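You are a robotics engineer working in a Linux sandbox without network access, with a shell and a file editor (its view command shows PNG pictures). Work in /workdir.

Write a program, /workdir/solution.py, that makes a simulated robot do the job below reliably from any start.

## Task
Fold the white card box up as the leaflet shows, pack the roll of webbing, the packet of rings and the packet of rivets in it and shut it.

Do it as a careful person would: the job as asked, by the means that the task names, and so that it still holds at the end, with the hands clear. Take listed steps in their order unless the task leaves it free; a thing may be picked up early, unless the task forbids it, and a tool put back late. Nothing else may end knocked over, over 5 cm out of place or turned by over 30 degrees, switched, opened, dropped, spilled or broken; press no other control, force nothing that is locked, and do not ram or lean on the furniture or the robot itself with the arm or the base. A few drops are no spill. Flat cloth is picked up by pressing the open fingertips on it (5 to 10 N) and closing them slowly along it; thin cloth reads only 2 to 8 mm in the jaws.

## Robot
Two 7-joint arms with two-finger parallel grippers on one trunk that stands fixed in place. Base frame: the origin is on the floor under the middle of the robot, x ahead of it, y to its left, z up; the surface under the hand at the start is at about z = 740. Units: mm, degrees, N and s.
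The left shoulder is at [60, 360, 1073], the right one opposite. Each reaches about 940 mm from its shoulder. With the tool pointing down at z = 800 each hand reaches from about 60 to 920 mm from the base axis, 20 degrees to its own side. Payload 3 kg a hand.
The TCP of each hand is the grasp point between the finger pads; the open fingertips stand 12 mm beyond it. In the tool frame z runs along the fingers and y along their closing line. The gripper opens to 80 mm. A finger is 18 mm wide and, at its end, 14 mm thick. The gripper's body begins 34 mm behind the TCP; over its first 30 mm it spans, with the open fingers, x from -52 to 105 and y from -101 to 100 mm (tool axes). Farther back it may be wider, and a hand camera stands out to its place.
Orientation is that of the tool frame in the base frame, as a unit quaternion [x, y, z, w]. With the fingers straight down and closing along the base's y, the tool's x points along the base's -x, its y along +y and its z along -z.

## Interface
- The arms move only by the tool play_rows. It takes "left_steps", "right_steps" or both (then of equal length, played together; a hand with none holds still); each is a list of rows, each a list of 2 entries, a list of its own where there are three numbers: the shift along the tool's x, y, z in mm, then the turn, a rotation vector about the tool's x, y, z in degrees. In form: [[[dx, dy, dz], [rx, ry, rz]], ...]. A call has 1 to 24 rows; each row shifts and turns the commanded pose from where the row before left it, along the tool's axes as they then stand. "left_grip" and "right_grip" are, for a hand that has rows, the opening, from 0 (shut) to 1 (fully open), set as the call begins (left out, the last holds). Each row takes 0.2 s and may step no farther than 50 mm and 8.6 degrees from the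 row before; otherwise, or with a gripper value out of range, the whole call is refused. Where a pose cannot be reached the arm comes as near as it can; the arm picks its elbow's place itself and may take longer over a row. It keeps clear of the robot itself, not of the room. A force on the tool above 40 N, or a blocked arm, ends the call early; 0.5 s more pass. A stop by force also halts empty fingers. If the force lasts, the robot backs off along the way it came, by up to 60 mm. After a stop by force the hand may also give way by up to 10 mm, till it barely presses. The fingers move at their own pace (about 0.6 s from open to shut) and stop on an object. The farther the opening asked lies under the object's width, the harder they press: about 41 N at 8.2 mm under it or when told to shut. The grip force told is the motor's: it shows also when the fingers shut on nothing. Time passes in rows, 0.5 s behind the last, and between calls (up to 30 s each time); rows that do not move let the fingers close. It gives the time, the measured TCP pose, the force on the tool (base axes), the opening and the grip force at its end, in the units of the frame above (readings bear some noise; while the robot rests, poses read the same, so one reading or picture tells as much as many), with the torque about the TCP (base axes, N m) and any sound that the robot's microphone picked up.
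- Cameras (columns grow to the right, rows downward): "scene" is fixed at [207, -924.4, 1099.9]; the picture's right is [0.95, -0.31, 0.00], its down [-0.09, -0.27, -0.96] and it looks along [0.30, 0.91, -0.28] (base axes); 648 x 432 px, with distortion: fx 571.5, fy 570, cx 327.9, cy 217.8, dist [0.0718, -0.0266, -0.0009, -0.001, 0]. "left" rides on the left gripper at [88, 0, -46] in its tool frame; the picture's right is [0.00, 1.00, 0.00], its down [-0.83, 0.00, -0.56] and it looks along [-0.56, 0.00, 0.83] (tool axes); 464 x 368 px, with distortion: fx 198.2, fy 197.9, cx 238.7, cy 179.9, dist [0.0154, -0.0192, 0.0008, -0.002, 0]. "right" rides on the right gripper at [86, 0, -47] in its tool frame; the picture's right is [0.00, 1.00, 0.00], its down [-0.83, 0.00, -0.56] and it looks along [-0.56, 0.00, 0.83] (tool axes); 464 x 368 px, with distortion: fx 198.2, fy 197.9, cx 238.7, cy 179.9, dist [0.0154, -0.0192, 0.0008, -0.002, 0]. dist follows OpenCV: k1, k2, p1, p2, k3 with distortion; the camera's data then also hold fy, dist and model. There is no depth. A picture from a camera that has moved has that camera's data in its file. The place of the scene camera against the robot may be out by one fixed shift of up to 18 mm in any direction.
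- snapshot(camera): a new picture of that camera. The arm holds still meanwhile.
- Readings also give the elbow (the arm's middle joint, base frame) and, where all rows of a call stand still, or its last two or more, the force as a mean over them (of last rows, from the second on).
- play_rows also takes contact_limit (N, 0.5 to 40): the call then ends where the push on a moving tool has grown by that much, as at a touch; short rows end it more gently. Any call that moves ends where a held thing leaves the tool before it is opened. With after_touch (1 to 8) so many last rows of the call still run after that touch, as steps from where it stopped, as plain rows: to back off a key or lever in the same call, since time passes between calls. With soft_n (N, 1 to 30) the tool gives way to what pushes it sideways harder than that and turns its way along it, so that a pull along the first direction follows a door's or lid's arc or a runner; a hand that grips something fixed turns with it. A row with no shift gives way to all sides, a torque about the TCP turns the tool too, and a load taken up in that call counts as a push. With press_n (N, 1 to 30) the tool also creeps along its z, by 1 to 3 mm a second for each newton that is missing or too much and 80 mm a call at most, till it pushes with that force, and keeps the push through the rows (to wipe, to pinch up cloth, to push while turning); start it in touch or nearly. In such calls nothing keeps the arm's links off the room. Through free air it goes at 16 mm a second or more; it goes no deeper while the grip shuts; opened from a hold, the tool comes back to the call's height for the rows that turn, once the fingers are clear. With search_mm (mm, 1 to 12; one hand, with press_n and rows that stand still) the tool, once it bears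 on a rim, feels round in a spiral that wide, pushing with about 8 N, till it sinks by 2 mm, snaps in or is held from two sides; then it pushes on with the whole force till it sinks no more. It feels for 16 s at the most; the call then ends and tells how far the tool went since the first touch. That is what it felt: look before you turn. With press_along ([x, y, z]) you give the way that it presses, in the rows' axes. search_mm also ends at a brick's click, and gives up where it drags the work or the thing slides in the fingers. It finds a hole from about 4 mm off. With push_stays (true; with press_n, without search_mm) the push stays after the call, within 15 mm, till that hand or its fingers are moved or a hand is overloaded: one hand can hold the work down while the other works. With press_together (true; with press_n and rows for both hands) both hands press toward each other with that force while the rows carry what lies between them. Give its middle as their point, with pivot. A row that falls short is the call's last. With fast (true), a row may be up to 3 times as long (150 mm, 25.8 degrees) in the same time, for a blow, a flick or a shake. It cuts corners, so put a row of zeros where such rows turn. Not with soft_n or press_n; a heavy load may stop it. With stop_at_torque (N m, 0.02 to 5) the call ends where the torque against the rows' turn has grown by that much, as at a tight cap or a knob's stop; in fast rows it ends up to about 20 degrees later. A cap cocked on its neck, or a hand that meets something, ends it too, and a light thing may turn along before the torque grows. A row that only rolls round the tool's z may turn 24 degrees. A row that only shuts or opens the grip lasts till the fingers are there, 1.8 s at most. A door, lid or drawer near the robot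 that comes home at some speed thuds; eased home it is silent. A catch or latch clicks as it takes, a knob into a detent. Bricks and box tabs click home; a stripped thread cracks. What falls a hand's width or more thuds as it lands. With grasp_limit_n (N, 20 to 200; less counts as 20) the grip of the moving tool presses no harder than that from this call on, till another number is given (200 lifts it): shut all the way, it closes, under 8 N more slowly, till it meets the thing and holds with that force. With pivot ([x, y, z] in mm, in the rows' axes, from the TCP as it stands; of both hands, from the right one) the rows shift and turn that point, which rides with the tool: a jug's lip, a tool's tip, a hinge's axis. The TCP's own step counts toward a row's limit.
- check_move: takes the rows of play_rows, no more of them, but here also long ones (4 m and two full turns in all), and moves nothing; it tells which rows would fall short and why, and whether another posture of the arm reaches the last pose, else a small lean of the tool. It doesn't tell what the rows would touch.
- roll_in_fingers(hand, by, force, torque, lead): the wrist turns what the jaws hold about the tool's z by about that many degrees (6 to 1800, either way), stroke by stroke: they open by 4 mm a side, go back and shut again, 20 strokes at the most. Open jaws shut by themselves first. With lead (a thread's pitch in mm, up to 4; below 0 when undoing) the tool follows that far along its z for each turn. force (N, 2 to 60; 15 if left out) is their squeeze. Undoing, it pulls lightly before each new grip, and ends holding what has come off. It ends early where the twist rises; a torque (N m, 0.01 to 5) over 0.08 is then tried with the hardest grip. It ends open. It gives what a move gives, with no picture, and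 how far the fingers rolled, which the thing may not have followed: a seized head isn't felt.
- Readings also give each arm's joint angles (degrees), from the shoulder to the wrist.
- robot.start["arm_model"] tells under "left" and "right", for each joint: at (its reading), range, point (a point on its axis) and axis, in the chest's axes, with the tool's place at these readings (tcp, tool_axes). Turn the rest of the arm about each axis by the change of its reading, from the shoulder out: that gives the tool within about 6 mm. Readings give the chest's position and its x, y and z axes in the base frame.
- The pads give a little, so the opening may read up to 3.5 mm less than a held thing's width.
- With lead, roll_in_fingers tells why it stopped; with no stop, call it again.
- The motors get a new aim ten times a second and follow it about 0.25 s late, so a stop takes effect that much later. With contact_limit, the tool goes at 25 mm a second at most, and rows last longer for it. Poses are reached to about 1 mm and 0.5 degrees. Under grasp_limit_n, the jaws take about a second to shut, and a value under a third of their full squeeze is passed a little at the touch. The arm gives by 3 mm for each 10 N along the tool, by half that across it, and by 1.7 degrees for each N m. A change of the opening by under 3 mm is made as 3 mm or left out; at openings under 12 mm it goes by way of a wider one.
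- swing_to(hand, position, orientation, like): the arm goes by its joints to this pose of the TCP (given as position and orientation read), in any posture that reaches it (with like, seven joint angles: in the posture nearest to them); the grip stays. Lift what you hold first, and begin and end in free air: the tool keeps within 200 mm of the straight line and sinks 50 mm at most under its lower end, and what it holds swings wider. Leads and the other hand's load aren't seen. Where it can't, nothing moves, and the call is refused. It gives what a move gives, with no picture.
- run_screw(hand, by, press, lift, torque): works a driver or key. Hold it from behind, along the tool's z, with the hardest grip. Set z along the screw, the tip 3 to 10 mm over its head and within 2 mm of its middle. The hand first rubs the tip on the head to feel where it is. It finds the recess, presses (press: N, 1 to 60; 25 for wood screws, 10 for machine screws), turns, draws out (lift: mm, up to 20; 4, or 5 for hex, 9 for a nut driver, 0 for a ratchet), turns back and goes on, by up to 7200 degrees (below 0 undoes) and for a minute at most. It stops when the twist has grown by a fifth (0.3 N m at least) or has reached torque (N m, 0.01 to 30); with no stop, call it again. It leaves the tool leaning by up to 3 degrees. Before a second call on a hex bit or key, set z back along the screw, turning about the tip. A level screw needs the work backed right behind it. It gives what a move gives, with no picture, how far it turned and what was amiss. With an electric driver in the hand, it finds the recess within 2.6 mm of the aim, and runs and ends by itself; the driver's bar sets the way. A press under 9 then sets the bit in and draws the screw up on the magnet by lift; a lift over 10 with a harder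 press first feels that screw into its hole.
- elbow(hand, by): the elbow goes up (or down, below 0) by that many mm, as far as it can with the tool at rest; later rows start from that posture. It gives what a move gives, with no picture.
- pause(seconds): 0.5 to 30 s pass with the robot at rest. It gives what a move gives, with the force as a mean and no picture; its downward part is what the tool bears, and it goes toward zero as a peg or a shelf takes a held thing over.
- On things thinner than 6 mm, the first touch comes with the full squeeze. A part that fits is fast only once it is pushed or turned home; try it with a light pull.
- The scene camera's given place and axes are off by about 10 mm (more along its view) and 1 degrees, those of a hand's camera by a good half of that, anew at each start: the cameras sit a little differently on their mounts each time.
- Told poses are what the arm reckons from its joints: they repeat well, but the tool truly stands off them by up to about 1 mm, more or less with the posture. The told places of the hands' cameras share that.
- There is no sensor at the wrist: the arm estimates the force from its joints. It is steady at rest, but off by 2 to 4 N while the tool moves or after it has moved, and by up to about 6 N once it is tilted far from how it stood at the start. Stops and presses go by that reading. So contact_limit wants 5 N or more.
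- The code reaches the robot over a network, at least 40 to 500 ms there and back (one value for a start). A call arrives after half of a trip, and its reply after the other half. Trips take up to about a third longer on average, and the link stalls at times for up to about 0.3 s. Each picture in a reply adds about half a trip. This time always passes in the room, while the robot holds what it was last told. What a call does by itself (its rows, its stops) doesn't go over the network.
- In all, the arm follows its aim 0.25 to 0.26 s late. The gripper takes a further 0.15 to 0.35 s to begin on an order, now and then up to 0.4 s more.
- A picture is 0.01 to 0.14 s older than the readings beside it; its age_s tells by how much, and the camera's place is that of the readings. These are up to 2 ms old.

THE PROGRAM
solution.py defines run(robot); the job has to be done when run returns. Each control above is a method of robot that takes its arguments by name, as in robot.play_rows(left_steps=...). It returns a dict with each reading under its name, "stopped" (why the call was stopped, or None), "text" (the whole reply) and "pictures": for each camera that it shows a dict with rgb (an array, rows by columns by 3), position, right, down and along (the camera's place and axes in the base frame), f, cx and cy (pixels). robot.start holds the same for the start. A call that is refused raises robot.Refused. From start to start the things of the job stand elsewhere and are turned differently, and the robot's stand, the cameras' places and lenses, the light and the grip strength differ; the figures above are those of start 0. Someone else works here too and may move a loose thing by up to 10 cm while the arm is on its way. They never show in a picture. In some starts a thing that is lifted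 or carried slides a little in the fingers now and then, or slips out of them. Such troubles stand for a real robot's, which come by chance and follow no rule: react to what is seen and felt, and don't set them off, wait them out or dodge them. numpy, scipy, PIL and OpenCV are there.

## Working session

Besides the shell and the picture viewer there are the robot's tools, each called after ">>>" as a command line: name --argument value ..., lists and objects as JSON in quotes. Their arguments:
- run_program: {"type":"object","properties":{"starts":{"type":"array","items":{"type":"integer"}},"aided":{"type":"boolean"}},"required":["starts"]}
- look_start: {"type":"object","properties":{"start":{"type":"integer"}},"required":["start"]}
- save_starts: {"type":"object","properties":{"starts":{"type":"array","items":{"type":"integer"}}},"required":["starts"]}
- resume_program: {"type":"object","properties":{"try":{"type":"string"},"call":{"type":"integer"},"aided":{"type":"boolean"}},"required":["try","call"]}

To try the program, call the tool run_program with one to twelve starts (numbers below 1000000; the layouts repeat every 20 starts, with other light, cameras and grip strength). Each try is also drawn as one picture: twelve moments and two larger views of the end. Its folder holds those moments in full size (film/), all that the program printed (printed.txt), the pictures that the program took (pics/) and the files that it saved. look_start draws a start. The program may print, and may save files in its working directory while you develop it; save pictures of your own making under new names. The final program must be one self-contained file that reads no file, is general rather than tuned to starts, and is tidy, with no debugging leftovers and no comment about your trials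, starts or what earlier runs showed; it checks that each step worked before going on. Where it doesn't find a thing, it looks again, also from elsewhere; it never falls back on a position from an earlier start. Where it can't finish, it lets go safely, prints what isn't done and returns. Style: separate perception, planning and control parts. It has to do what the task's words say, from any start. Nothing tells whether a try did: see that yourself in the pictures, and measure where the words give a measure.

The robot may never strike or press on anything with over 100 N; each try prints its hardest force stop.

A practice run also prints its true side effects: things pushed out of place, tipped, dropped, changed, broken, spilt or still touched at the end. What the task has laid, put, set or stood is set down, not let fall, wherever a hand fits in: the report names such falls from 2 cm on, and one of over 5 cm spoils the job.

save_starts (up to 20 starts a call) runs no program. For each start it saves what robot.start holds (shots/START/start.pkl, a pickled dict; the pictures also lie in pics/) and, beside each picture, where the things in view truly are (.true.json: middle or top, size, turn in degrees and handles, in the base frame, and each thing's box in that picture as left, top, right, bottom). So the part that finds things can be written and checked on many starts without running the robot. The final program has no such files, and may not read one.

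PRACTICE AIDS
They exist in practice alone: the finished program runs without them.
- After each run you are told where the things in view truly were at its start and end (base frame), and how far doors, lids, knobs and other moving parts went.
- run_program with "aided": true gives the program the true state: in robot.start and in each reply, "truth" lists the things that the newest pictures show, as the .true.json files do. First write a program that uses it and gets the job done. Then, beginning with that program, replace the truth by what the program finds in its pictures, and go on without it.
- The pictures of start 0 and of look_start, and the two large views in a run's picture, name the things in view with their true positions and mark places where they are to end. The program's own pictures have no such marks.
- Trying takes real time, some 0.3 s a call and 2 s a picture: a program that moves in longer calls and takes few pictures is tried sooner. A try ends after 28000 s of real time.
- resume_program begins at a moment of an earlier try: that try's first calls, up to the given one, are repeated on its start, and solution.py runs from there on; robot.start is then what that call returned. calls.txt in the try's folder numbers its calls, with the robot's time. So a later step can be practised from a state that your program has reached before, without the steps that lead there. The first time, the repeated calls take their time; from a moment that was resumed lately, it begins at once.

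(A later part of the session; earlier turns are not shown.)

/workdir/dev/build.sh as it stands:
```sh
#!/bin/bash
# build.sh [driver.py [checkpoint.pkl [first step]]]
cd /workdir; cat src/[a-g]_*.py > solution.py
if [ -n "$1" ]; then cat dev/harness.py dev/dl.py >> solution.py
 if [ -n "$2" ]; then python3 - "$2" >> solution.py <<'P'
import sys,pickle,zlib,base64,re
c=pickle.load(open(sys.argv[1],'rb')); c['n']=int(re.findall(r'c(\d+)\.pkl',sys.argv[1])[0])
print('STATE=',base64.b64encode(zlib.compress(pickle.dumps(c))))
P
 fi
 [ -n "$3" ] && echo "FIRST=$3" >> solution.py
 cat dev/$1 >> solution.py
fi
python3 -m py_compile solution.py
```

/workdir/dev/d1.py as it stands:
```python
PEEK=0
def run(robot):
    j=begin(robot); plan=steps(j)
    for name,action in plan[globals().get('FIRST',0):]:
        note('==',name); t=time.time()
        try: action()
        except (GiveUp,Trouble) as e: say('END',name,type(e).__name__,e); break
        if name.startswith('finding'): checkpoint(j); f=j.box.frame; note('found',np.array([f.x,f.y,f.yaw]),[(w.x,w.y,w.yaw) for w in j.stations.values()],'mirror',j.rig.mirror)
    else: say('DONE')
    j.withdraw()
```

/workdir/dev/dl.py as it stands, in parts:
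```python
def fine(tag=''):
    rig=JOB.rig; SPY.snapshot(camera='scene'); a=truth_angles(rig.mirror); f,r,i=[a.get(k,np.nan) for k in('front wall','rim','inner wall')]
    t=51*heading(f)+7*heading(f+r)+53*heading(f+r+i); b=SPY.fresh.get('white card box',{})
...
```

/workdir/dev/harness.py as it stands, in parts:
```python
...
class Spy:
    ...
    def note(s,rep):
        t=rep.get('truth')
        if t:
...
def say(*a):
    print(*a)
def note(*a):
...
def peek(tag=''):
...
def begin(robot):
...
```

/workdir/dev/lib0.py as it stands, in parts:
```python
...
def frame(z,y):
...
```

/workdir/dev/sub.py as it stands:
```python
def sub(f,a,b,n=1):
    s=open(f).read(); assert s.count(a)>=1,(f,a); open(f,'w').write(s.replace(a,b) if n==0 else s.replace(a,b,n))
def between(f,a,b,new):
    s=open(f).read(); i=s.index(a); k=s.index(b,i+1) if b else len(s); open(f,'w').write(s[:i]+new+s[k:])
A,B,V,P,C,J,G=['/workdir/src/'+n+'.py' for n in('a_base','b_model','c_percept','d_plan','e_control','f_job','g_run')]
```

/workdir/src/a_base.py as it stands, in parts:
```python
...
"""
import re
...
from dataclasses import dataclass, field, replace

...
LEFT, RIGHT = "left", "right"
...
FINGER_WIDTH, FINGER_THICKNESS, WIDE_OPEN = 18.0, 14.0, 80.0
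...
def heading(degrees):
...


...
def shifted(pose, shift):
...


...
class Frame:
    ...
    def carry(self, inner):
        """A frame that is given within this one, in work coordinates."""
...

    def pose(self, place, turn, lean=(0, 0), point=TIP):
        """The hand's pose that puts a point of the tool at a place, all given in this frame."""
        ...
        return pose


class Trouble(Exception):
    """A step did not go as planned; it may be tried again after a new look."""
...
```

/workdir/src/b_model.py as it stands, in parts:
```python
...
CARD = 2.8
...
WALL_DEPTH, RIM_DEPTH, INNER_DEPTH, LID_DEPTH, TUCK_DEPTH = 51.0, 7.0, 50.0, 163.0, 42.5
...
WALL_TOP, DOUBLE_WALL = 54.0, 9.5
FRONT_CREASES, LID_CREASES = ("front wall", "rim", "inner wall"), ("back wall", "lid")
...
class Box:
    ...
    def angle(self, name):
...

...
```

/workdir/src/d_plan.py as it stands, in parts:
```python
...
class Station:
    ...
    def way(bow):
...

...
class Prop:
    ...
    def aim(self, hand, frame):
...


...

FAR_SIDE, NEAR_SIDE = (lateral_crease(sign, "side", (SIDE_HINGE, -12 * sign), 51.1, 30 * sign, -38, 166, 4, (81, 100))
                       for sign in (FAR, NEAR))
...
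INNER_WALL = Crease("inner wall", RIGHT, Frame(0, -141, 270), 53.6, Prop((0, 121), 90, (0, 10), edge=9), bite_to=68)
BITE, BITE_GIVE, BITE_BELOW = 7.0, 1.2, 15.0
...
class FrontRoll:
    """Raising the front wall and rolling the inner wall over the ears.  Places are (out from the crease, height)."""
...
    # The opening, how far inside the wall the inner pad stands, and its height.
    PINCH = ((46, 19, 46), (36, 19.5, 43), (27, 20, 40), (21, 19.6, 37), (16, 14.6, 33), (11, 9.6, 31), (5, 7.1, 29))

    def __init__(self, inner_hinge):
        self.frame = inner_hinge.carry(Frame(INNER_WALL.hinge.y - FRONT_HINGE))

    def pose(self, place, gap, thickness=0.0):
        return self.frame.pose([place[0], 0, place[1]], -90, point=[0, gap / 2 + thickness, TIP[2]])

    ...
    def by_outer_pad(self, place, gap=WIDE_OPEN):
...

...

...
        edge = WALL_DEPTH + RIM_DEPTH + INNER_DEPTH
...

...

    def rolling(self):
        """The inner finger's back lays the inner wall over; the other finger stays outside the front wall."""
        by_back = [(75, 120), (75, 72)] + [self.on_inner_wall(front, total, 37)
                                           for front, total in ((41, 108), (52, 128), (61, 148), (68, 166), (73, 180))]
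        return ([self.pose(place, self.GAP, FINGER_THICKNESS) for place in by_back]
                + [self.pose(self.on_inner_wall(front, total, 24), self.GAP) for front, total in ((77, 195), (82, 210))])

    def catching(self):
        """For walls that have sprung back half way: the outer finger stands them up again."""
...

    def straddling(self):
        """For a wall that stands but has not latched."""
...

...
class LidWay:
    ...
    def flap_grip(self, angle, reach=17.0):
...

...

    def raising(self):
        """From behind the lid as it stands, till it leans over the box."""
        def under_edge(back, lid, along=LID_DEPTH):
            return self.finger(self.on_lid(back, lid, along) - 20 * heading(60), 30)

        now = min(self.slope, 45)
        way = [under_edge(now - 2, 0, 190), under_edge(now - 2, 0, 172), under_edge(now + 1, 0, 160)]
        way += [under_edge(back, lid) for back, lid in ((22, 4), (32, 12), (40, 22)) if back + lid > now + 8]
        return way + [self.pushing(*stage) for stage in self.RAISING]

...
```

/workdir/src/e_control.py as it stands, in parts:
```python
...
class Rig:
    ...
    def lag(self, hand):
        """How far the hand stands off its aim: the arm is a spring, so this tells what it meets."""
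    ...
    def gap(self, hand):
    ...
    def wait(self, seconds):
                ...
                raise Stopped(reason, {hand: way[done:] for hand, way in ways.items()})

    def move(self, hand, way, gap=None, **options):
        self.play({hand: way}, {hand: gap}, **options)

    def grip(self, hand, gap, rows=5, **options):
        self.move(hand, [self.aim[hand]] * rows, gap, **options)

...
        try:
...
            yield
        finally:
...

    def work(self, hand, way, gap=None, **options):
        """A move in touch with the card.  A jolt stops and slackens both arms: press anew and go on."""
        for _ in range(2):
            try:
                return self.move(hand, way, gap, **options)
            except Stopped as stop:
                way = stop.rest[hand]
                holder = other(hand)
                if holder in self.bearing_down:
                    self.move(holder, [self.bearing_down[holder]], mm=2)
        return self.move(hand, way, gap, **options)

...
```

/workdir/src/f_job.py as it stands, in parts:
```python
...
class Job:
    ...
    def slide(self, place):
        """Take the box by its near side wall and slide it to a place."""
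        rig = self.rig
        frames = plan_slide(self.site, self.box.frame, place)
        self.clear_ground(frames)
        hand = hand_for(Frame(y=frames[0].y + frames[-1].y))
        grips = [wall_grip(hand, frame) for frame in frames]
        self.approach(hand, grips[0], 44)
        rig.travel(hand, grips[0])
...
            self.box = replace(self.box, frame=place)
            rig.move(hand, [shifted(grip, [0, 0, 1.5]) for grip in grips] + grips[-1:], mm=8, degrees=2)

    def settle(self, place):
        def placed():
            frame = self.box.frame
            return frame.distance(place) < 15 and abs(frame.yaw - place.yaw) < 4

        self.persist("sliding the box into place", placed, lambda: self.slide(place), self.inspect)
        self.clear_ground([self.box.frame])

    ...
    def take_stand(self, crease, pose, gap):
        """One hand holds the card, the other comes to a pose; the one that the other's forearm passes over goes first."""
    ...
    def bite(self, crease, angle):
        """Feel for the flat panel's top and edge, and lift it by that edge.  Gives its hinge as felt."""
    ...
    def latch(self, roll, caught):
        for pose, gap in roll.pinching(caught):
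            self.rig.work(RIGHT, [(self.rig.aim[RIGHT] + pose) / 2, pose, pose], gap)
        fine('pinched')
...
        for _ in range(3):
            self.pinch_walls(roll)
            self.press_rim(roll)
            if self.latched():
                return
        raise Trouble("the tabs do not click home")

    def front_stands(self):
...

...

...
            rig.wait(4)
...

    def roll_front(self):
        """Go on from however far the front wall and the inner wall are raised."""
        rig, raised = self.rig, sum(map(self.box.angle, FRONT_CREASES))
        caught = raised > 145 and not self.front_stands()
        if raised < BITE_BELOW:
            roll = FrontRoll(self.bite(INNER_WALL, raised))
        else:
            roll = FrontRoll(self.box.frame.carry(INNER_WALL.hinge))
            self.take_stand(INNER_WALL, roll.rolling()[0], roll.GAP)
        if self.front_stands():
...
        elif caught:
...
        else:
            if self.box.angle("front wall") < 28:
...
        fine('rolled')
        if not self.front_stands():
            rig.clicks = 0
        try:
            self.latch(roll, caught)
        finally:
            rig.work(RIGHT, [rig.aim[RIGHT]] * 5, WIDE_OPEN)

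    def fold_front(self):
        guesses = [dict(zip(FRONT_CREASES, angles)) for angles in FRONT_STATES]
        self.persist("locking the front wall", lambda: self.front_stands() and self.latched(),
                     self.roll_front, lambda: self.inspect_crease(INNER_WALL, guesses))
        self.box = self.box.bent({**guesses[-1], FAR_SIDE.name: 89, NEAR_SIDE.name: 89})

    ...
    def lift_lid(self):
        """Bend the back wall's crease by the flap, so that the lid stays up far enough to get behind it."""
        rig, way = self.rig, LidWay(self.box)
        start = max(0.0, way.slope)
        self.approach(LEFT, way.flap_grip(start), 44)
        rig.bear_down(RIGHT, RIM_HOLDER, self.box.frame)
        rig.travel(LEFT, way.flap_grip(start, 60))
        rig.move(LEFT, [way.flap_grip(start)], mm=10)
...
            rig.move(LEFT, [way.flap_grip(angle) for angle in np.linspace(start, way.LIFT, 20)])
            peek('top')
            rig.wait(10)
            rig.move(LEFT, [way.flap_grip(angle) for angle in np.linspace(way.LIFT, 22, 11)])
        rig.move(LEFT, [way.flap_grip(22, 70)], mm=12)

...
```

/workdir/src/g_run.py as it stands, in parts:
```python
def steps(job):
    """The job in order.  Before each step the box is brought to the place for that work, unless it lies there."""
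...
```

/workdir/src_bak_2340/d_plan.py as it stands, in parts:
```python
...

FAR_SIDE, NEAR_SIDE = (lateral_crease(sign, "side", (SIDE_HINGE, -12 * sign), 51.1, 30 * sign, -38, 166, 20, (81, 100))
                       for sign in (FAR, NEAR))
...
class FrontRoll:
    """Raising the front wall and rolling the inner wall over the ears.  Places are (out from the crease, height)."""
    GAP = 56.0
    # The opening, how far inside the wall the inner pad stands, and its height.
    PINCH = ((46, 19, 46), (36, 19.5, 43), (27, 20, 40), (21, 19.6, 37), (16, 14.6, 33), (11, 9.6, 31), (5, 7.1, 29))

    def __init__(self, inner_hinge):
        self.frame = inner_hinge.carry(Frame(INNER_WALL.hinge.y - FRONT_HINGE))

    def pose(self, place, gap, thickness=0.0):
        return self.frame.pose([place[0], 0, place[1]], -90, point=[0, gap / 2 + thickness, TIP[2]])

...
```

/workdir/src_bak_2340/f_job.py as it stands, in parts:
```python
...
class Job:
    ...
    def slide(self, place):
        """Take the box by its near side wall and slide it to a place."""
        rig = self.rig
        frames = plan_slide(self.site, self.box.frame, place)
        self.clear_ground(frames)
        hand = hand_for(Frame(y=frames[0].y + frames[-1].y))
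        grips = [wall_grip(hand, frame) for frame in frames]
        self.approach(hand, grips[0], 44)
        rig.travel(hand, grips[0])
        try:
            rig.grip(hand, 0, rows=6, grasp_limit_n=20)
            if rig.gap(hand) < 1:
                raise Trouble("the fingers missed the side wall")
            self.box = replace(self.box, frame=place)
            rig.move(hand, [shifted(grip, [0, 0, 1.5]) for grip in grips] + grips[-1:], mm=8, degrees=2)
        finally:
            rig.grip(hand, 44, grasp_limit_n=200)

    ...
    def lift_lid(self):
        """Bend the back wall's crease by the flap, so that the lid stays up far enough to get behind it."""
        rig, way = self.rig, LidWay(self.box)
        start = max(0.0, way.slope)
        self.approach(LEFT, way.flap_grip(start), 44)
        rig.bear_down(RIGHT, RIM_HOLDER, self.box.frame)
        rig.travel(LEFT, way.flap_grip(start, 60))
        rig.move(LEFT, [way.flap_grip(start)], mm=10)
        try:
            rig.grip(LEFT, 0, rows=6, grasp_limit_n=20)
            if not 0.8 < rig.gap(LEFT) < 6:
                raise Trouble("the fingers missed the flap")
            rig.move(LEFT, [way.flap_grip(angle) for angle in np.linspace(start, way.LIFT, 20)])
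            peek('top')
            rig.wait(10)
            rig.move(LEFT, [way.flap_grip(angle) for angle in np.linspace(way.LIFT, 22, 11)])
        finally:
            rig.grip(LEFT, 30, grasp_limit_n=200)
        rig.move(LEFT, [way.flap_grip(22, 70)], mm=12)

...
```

```bash
cd /workdir/dev; git -C /workdir status >/dev/null 2>&1; cp -r ../src ../src_bak_2340; cat > e1.py <<'E'
from sub import *
between(P,'    def raising(self):\n        """The inner wall','    def rolling(self)','''    def held(self, front):
        """The fingers on both faces of the inner wall, when the front wall stands at this angle."""
        lean = front / 4
        out, z = (WALL_DEPTH + RIM_DEPTH - 0.3) * heading(front + 1.5) + 19 * heading(90 + lean)
        return self.frame.pose([out, 0, z + CARD / 2], -90, (-lean, 0))

    def reaching(self, front):
        """The outer finger gets under the inner wall, so that shutting the fingers stands it up."""
        edge = WALL_DEPTH + RIM_DEPTH + INNER_DEPTH
        return [self.by_outer_pad(place) for place in ((edge + 10, 110), (edge + 10, 7), (edge - 2, 7))] + [self.held(front)]

    def lifting(self, start, end):
        return [self.held(front) for front in np.linspace(start, end, int(abs(end - start) / 3) + 2)]

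''')
sub(P,'''    GAP = 56.0
''','''    GAP, LIFT, RELEASE = 56.0, 84.0, 50.0
''')
sub(P,'-38, 166, 20, (81, 100))','-38, 166, 4, (81, 100))')
sub(A,'import re\n','import re\nfrom contextlib import contextmanager\n')
sub(C,'''    def work(self, hand''','''    @contextmanager
    def pinching(self, hand, name, force, opening):
        """Hold a panel by its faces, and let go of it whatever happens."""
        try:
            self.grip(hand, 0, rows=6, grasp_limit_n=force)
            if not 0.8 < self.gap(hand) < 6:
                raise Trouble(f"the fingers missed the {name}")
            yield
        finally:
            self.grip(hand, opening, grasp_limit_n=200)

    def work(self, hand''')
between(J,'''        try:
            rig.grip(hand, 0, rows=6, grasp_limit_n=20)''','    def settle','''        with rig.pinching(hand, "side wall", 20, 44):
            self.box = replace(self.box, frame=place)
            rig.move(hand, [shifted(grip, [0, 0, 1.5]) for grip in grips] + grips[-1:], mm=8, degrees=2)

''')
between(J,'''        try:
            rig.grip(LEFT, 0, rows=6, grasp_limit_n=20)''','        rig.move(LEFT, [way.flap_grip(22, 70)]','''        with rig.pinching(LEFT, "flap", 20, 30):
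            rig.move(LEFT, [way.flap_grip(angle) for angle in np.linspace(start, way.LIFT, 20)])
            peek('top')
            rig.wait(10)
            rig.move(LEFT, [way.flap_grip(angle) for angle in np.linspace(way.LIFT, 22, 11)])
''')
between(J,'    def roll_front','    def fold_front','''    def follow(self, way, gap):
        """Come down beside the front wall, then work it."""
        self.rig.move(RIGHT, way[:1], gap)
        self.rig.move(RIGHT, way[1:2])
        self.rig.work(RIGHT, way[2:], mm=4)

    def raise_front(self, roll):
        """The front wall's crease is the stiffest: bend it first, holding the inner wall as a handle."""
        rig, start = self.rig, max(0.0, self.box.angle("front wall"))
        self.follow(roll.reaching(start), WIDE_OPEN)
        fine('reached')
        with rig.pinching(RIGHT, "inner wall", 35, roll.GAP):
            fine('held')
            rig.work(RIGHT, roll.lifting(start, roll.LIFT))
            fine('lifted')
            rig.wait(4)
            rig.work(RIGHT, roll.lifting(roll.LIFT, roll.RELEASE))
            fine('back')
        rig.move(RIGHT, [shifted(rig.aim[RIGHT], [0, 0, 55])], mm=12)
        fine('free')

    def roll_front(self):
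        """Go on from however far the front wall and the inner wall are raised."""
        rig, raised = self.rig, sum(map(self.box.angle, FRONT_CREASES))
        caught = raised > 145 and not self.front_stands()
        if raised < BITE_BELOW:
            roll = FrontRoll(self.bite(INNER_WALL, raised))
        else:
            roll = FrontRoll(self.box.frame.carry(INNER_WALL.hinge))
            self.take_stand(INNER_WALL, roll.rolling()[0], roll.GAP)
        if self.front_stands():
            self.follow(roll.straddling(), roll.GAP)
        elif caught:
            self.follow(roll.catching(), WIDE_OPEN)
        else:
            if self.box.angle("front wall") < 28:
                self.raise_front(roll)
            self.follow(roll.rolling(), roll.GAP)
        fine('rolled')
        if not self.front_stands():
            rig.clicks = 0
        try:
            self.latch(roll, caught)
        finally:
            rig.work(RIGHT, [rig.aim[RIGHT]] * 5, WIDE_OPEN)

''')
sub(J,'''        fine('pinched')
''','''        fine('pinched')
        if self.rig.gap(RIGHT) < DOUBLE_WALL - 2:
            raise Trouble("the walls are not between the fingers")
''')
E
python3 e1.py; cat > d4.py <<'E'
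PEEK=0
def run(robot):
    j=begin(robot); plan=steps(j)
    for name,action in plan[globals().get('FIRST',0):globals().get('LAST',9)]:
        note('==',name)
        try: action()
        except (GiveUp,Trouble) as e: say('END',name,type(e).__name__,e); break
    else: say('DONE')
E
cat > fl.sh <<'E'
#!/bin/bash
# front-wall part of the last n logs
cd /workdir; for d in $(ls -d runs/* | tail -${1:-1}); do echo "== $d"; sed -n '/== locking/,/== folding the far wing/p' $d/log.txt | sed 's/np.float64//g; s/ tilt [0-9.]*//; s/l lag.*r lag/r lag/; s/   */ /g' | grep -v -e approach -e '== ' | cut -c1-150; done
E
cd ..; grep -n -B1 '== locking' runs/099_start10/log.txt | cut -c1-80; bash dev/build.sh d4.py runs/099_start10/c209.pkl 8
```

```text
31-[209] inspect t=455 box 459.8 -105.2 -5.2 err 0.8 -1.2 -0.2 | est ns=89 nbe=8
32:[209] == locking the front wall
```

>>> resume_program --try "099_start10" --call 209 --aided true

```text
start 10: the program ran to its end; ended at 576 s after 73 calls; force stops 0; side effects: none; picture: runs/100_start10/film.png
truly, at the start (base frame, mm): white card box middle [459.0, -1.0, 741.0], turned -14.0 degrees; roll of webbing middle [361.0, -244.0, 750.0], turned 73.0 degrees; white card box inside top [460.0, 1.0, 743.0], turned -14.0 degrees; packet of rings middle [588.0, -314.0, 750.0], turned 98.0 degrees; packet of rivets middle [395.0, 379.0, 750.0], turned 104.0 degrees; white card box lid middle [513.0, 212.0, 741.0], turned to 0.0 degrees (shut 90.0, open 0.0); white card box lid flap middle [539.0, 311.0, 741.0], turned to 0.0 degrees (shut 90.0, open 0.0); white card box right lid wing middle [618.0, 188.0, 741.0], turned to 0.0 degrees (shut 90.0, open 0.0); white card box left lid wing middle [411.0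, 241.0, 741.0], turned to 0.0 degrees (shut 90.0, open 0.0); white card box back wall middle [487.0, 108.0, 741.0], turned to -0.0 degrees (shut 90.0, open 0.0); white card box right back ear middle [600.0, 79.0, 741.0], turned to 0.0 degrees (shut 90.0, open 0.0); white card box right front ear middle [545.0, -139.0, 741.0], turned to -0.0 degrees (shut 90.0, open 0.0); white card box inner wall middle [417.0, -165.0, 741.0], turned to -0.0 degrees (shut 90.0, open 0.0); white card box wall top middle [424.0, -138.0, 741.0], turned to -0.0 degrees (shut 90.0, open 0.0); white card box front wall middle [431.0, -110.0, 741.0], turned to -0.0 degrees (shut 90.0, open 0.0); white card box left back ear middle [373.0, 136.0, 741.0], turned to 0.0 degrees (shut 90.0, open 0.0)
truly, at the end (base frame, mm): white card box middle [459.0, -103.0, 741.0], turned -5.0 degrees; roll of webbing middle [507.0, -400.0, 750.0], turned 73.0 degrees; white card box inside top [459.0, -101.0, 743.0], turned -5.0 degrees; packet of rings middle [621.0, -360.0, 750.0], turned 98.0 degrees; packet of rivets middle [395.0, 379.0, 750.0], turned 104.0 degrees; white card box wall top middle [451.0, -186.0, 793.0], turned to 78.9 degrees (shut 90.0, open 0.0); white card box right side middle [550.0, -111.0, 767.0], turned to 89.8 degrees (shut 90.0, open 0.0); white card box right front ear middle [513.0, -192.0, 767.0], turned to 89.6 degrees (shut 90.0, open 0.0); white card box inner wall middle [452.0, -182.0, 769.0], turned to 100.2 degrees (shut 90.0, open 0.0); white card box front wall middle [451.0, -189.0, 767.0], turned to 89.6 degrees (shut 90.0, open 0.0); white card box lid flap middle [489.0, 217.0, 742.0], turned to 0.0 degrees (shut 90.0, open 0.0); white card box right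 back ear middle [530.0, -25.0, 767.0], turned to 87.5 degrees (shut 90.0, open 0.0); white card box left front ear middle [389.0, -180.0, 767.0], turned to 89.6 degrees (shut 90.0, open 0.0); white card box left side middle [368.0, -94.0, 767.0], turned to 90.0 degrees (shut 90.0, open 0.0); white card box left back ear middle [404.0, -13.0, 767.0], turned to 87.1 degrees (shut 90.0, open 0.0); white card box back wall middle [469.0, 9.0, 741.0], turned to 0.0 degrees (shut 90.0, open 0.0)
truly, parts that move: white card box lid turns from 90 (shut) to 0 (open) degrees: 0 at the start, -0.1 to 0.1 on the way, -0 at the end; white card box lid flap turns from 90 (shut) to 0 (open) degrees: 0 at the start, 0 to 0 on the way, 0 at the end; white card box right lid wing turns from 90 (shut) to 0 (open) degrees: 0 at the start, 0 to 0.4 on the way, 0.4 at the end; white card box left lid wing turns from 90 (shut) to 0 (open) degrees: 0 at the start, 0 to 0.2 on the way, 0.2 at the end; white card box back wall turns from 90 (shut) to 0 (open) degrees: -0 at the start, -0.2 to 2.8 on the way, 0 at the end; white card box right back ear turns from 90 (shut) to 0 (open) degrees: 0 at the start, -54.2 to 164.4 on the way, 87.5 at the end; white card box right front ear turns from 90 (shut) to 0 (open) degrees: -0 at the start, -47.3 to 165.5 on the way, 89.6 at the end; white card box inner wall turns from 90 (shut) to 0 (open) degrees: -0 at the start, -0 to 133.6 on the way, 100.2 at the end
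[248] STOP ['roll_front', 'latch', 'work'] stopped in row 3 (right hand): the held thing left the tool; the commanded pose is now the measured one
DONE
```

```bash
cd /workdir; bash dev/fl.sh
```

```text
== runs/100_start10
[221] bite inner wall dz 0.28 z 0.5 then 0.6 resisted 3.4
[222] left 3.6
[227] reached fw 1.4 r 6.6 iw 26.2 tab -101.8 33.4 s 89 87 gap 79.9 g 0.1 clicks 0 r lag[-0.1 -0.2 -0.1] F[ 3. -3.7 0.6]
[229] held fw 8.8 r 18.5 iw 61.8 tab -57.5 65.4 s 89 87 gap 2.7 g 26.9 clicks 0 r lag[0.2 0.7 0.5] F[ 0.5 -0.6 0.5]
[232] lifted fw 84.2 r 4.8 iw 19.8 tab 11.8 109.3 s 89 87 gap 2.7 g 27.4 clicks 0 r lag[ 0.1 -1.2 0.7] F[ 2.8 -3.6 0.6]
[235] back fw 53.0 r 8.1 iw 38.7 tab -25.1 100.5 s 89 87 gap 2.7 g 26.8 clicks 0 r lag[ 0. 1.3 -0. ] F[ 5.2 -0.5 -1.1]
[238] free fw 46.4 r 6.9 iw 32.5 tab -43.2 96.8 s 89 87 gap 56.0 g 0.0 clicks 0 l lag[ 2.3 -0.2 8.1] F[-0.2 4. 20. ]
[243] rolled fw 90.5 r 21.1 iw 99.9 tab 48.2 31.2 s 89 87 gap 56.1 g 0.0 clicks 0 r lag[0.8 1.2 2.9] F[ 1.3 -0.5 9. ]
[253] pinched fw 90.5 r 33.7 iw 130.4 tab 18.5 7.1 s 89 89 gap 12.0 g 26.9 clicks 0 r lag[0.2 1.7 7.1] F[-3.1 1.2 19. ]
[257] pinch 8 fw 90.5 r 58.1 iw 120.5 tab 7.3 3.1 s 90 90 gap 9.5 g 7.7 clicks 0 r lag[ 2. -1.7 3.3] F[ 4.2 -6. 8.6]
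[263] latch 13.7 fw 90.0 r 68.3 iw 111.6 tab 6.6 2.0 s 90 90 gap 9.2 g 7.0 clicks 0 r lag[ 4.1 0.2 11.2] F[ 4.8 -3.7 26.3]
[268] latch 15.2 fw 89.6 r 80.2 iw 99.9 tab 6.8 0.6 s 90 90 gap 9.7 g 8.0 clicks 2 r lag[ 4.5 0.3 11.7] F[ 4.6 -4. 28.7]
[282] inspect t=576 box 460.9 -103.7 -5.2 err 1.9 -0.7 -0.2 | est fw=89 r=80 iw=100 | true r=79 fs=90 ffe=90 iw=100 fw=90 fbe=88 nfe=90 ns=90 nbe=87
```

```bash
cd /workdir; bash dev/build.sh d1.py
```

```text
(no output)
```

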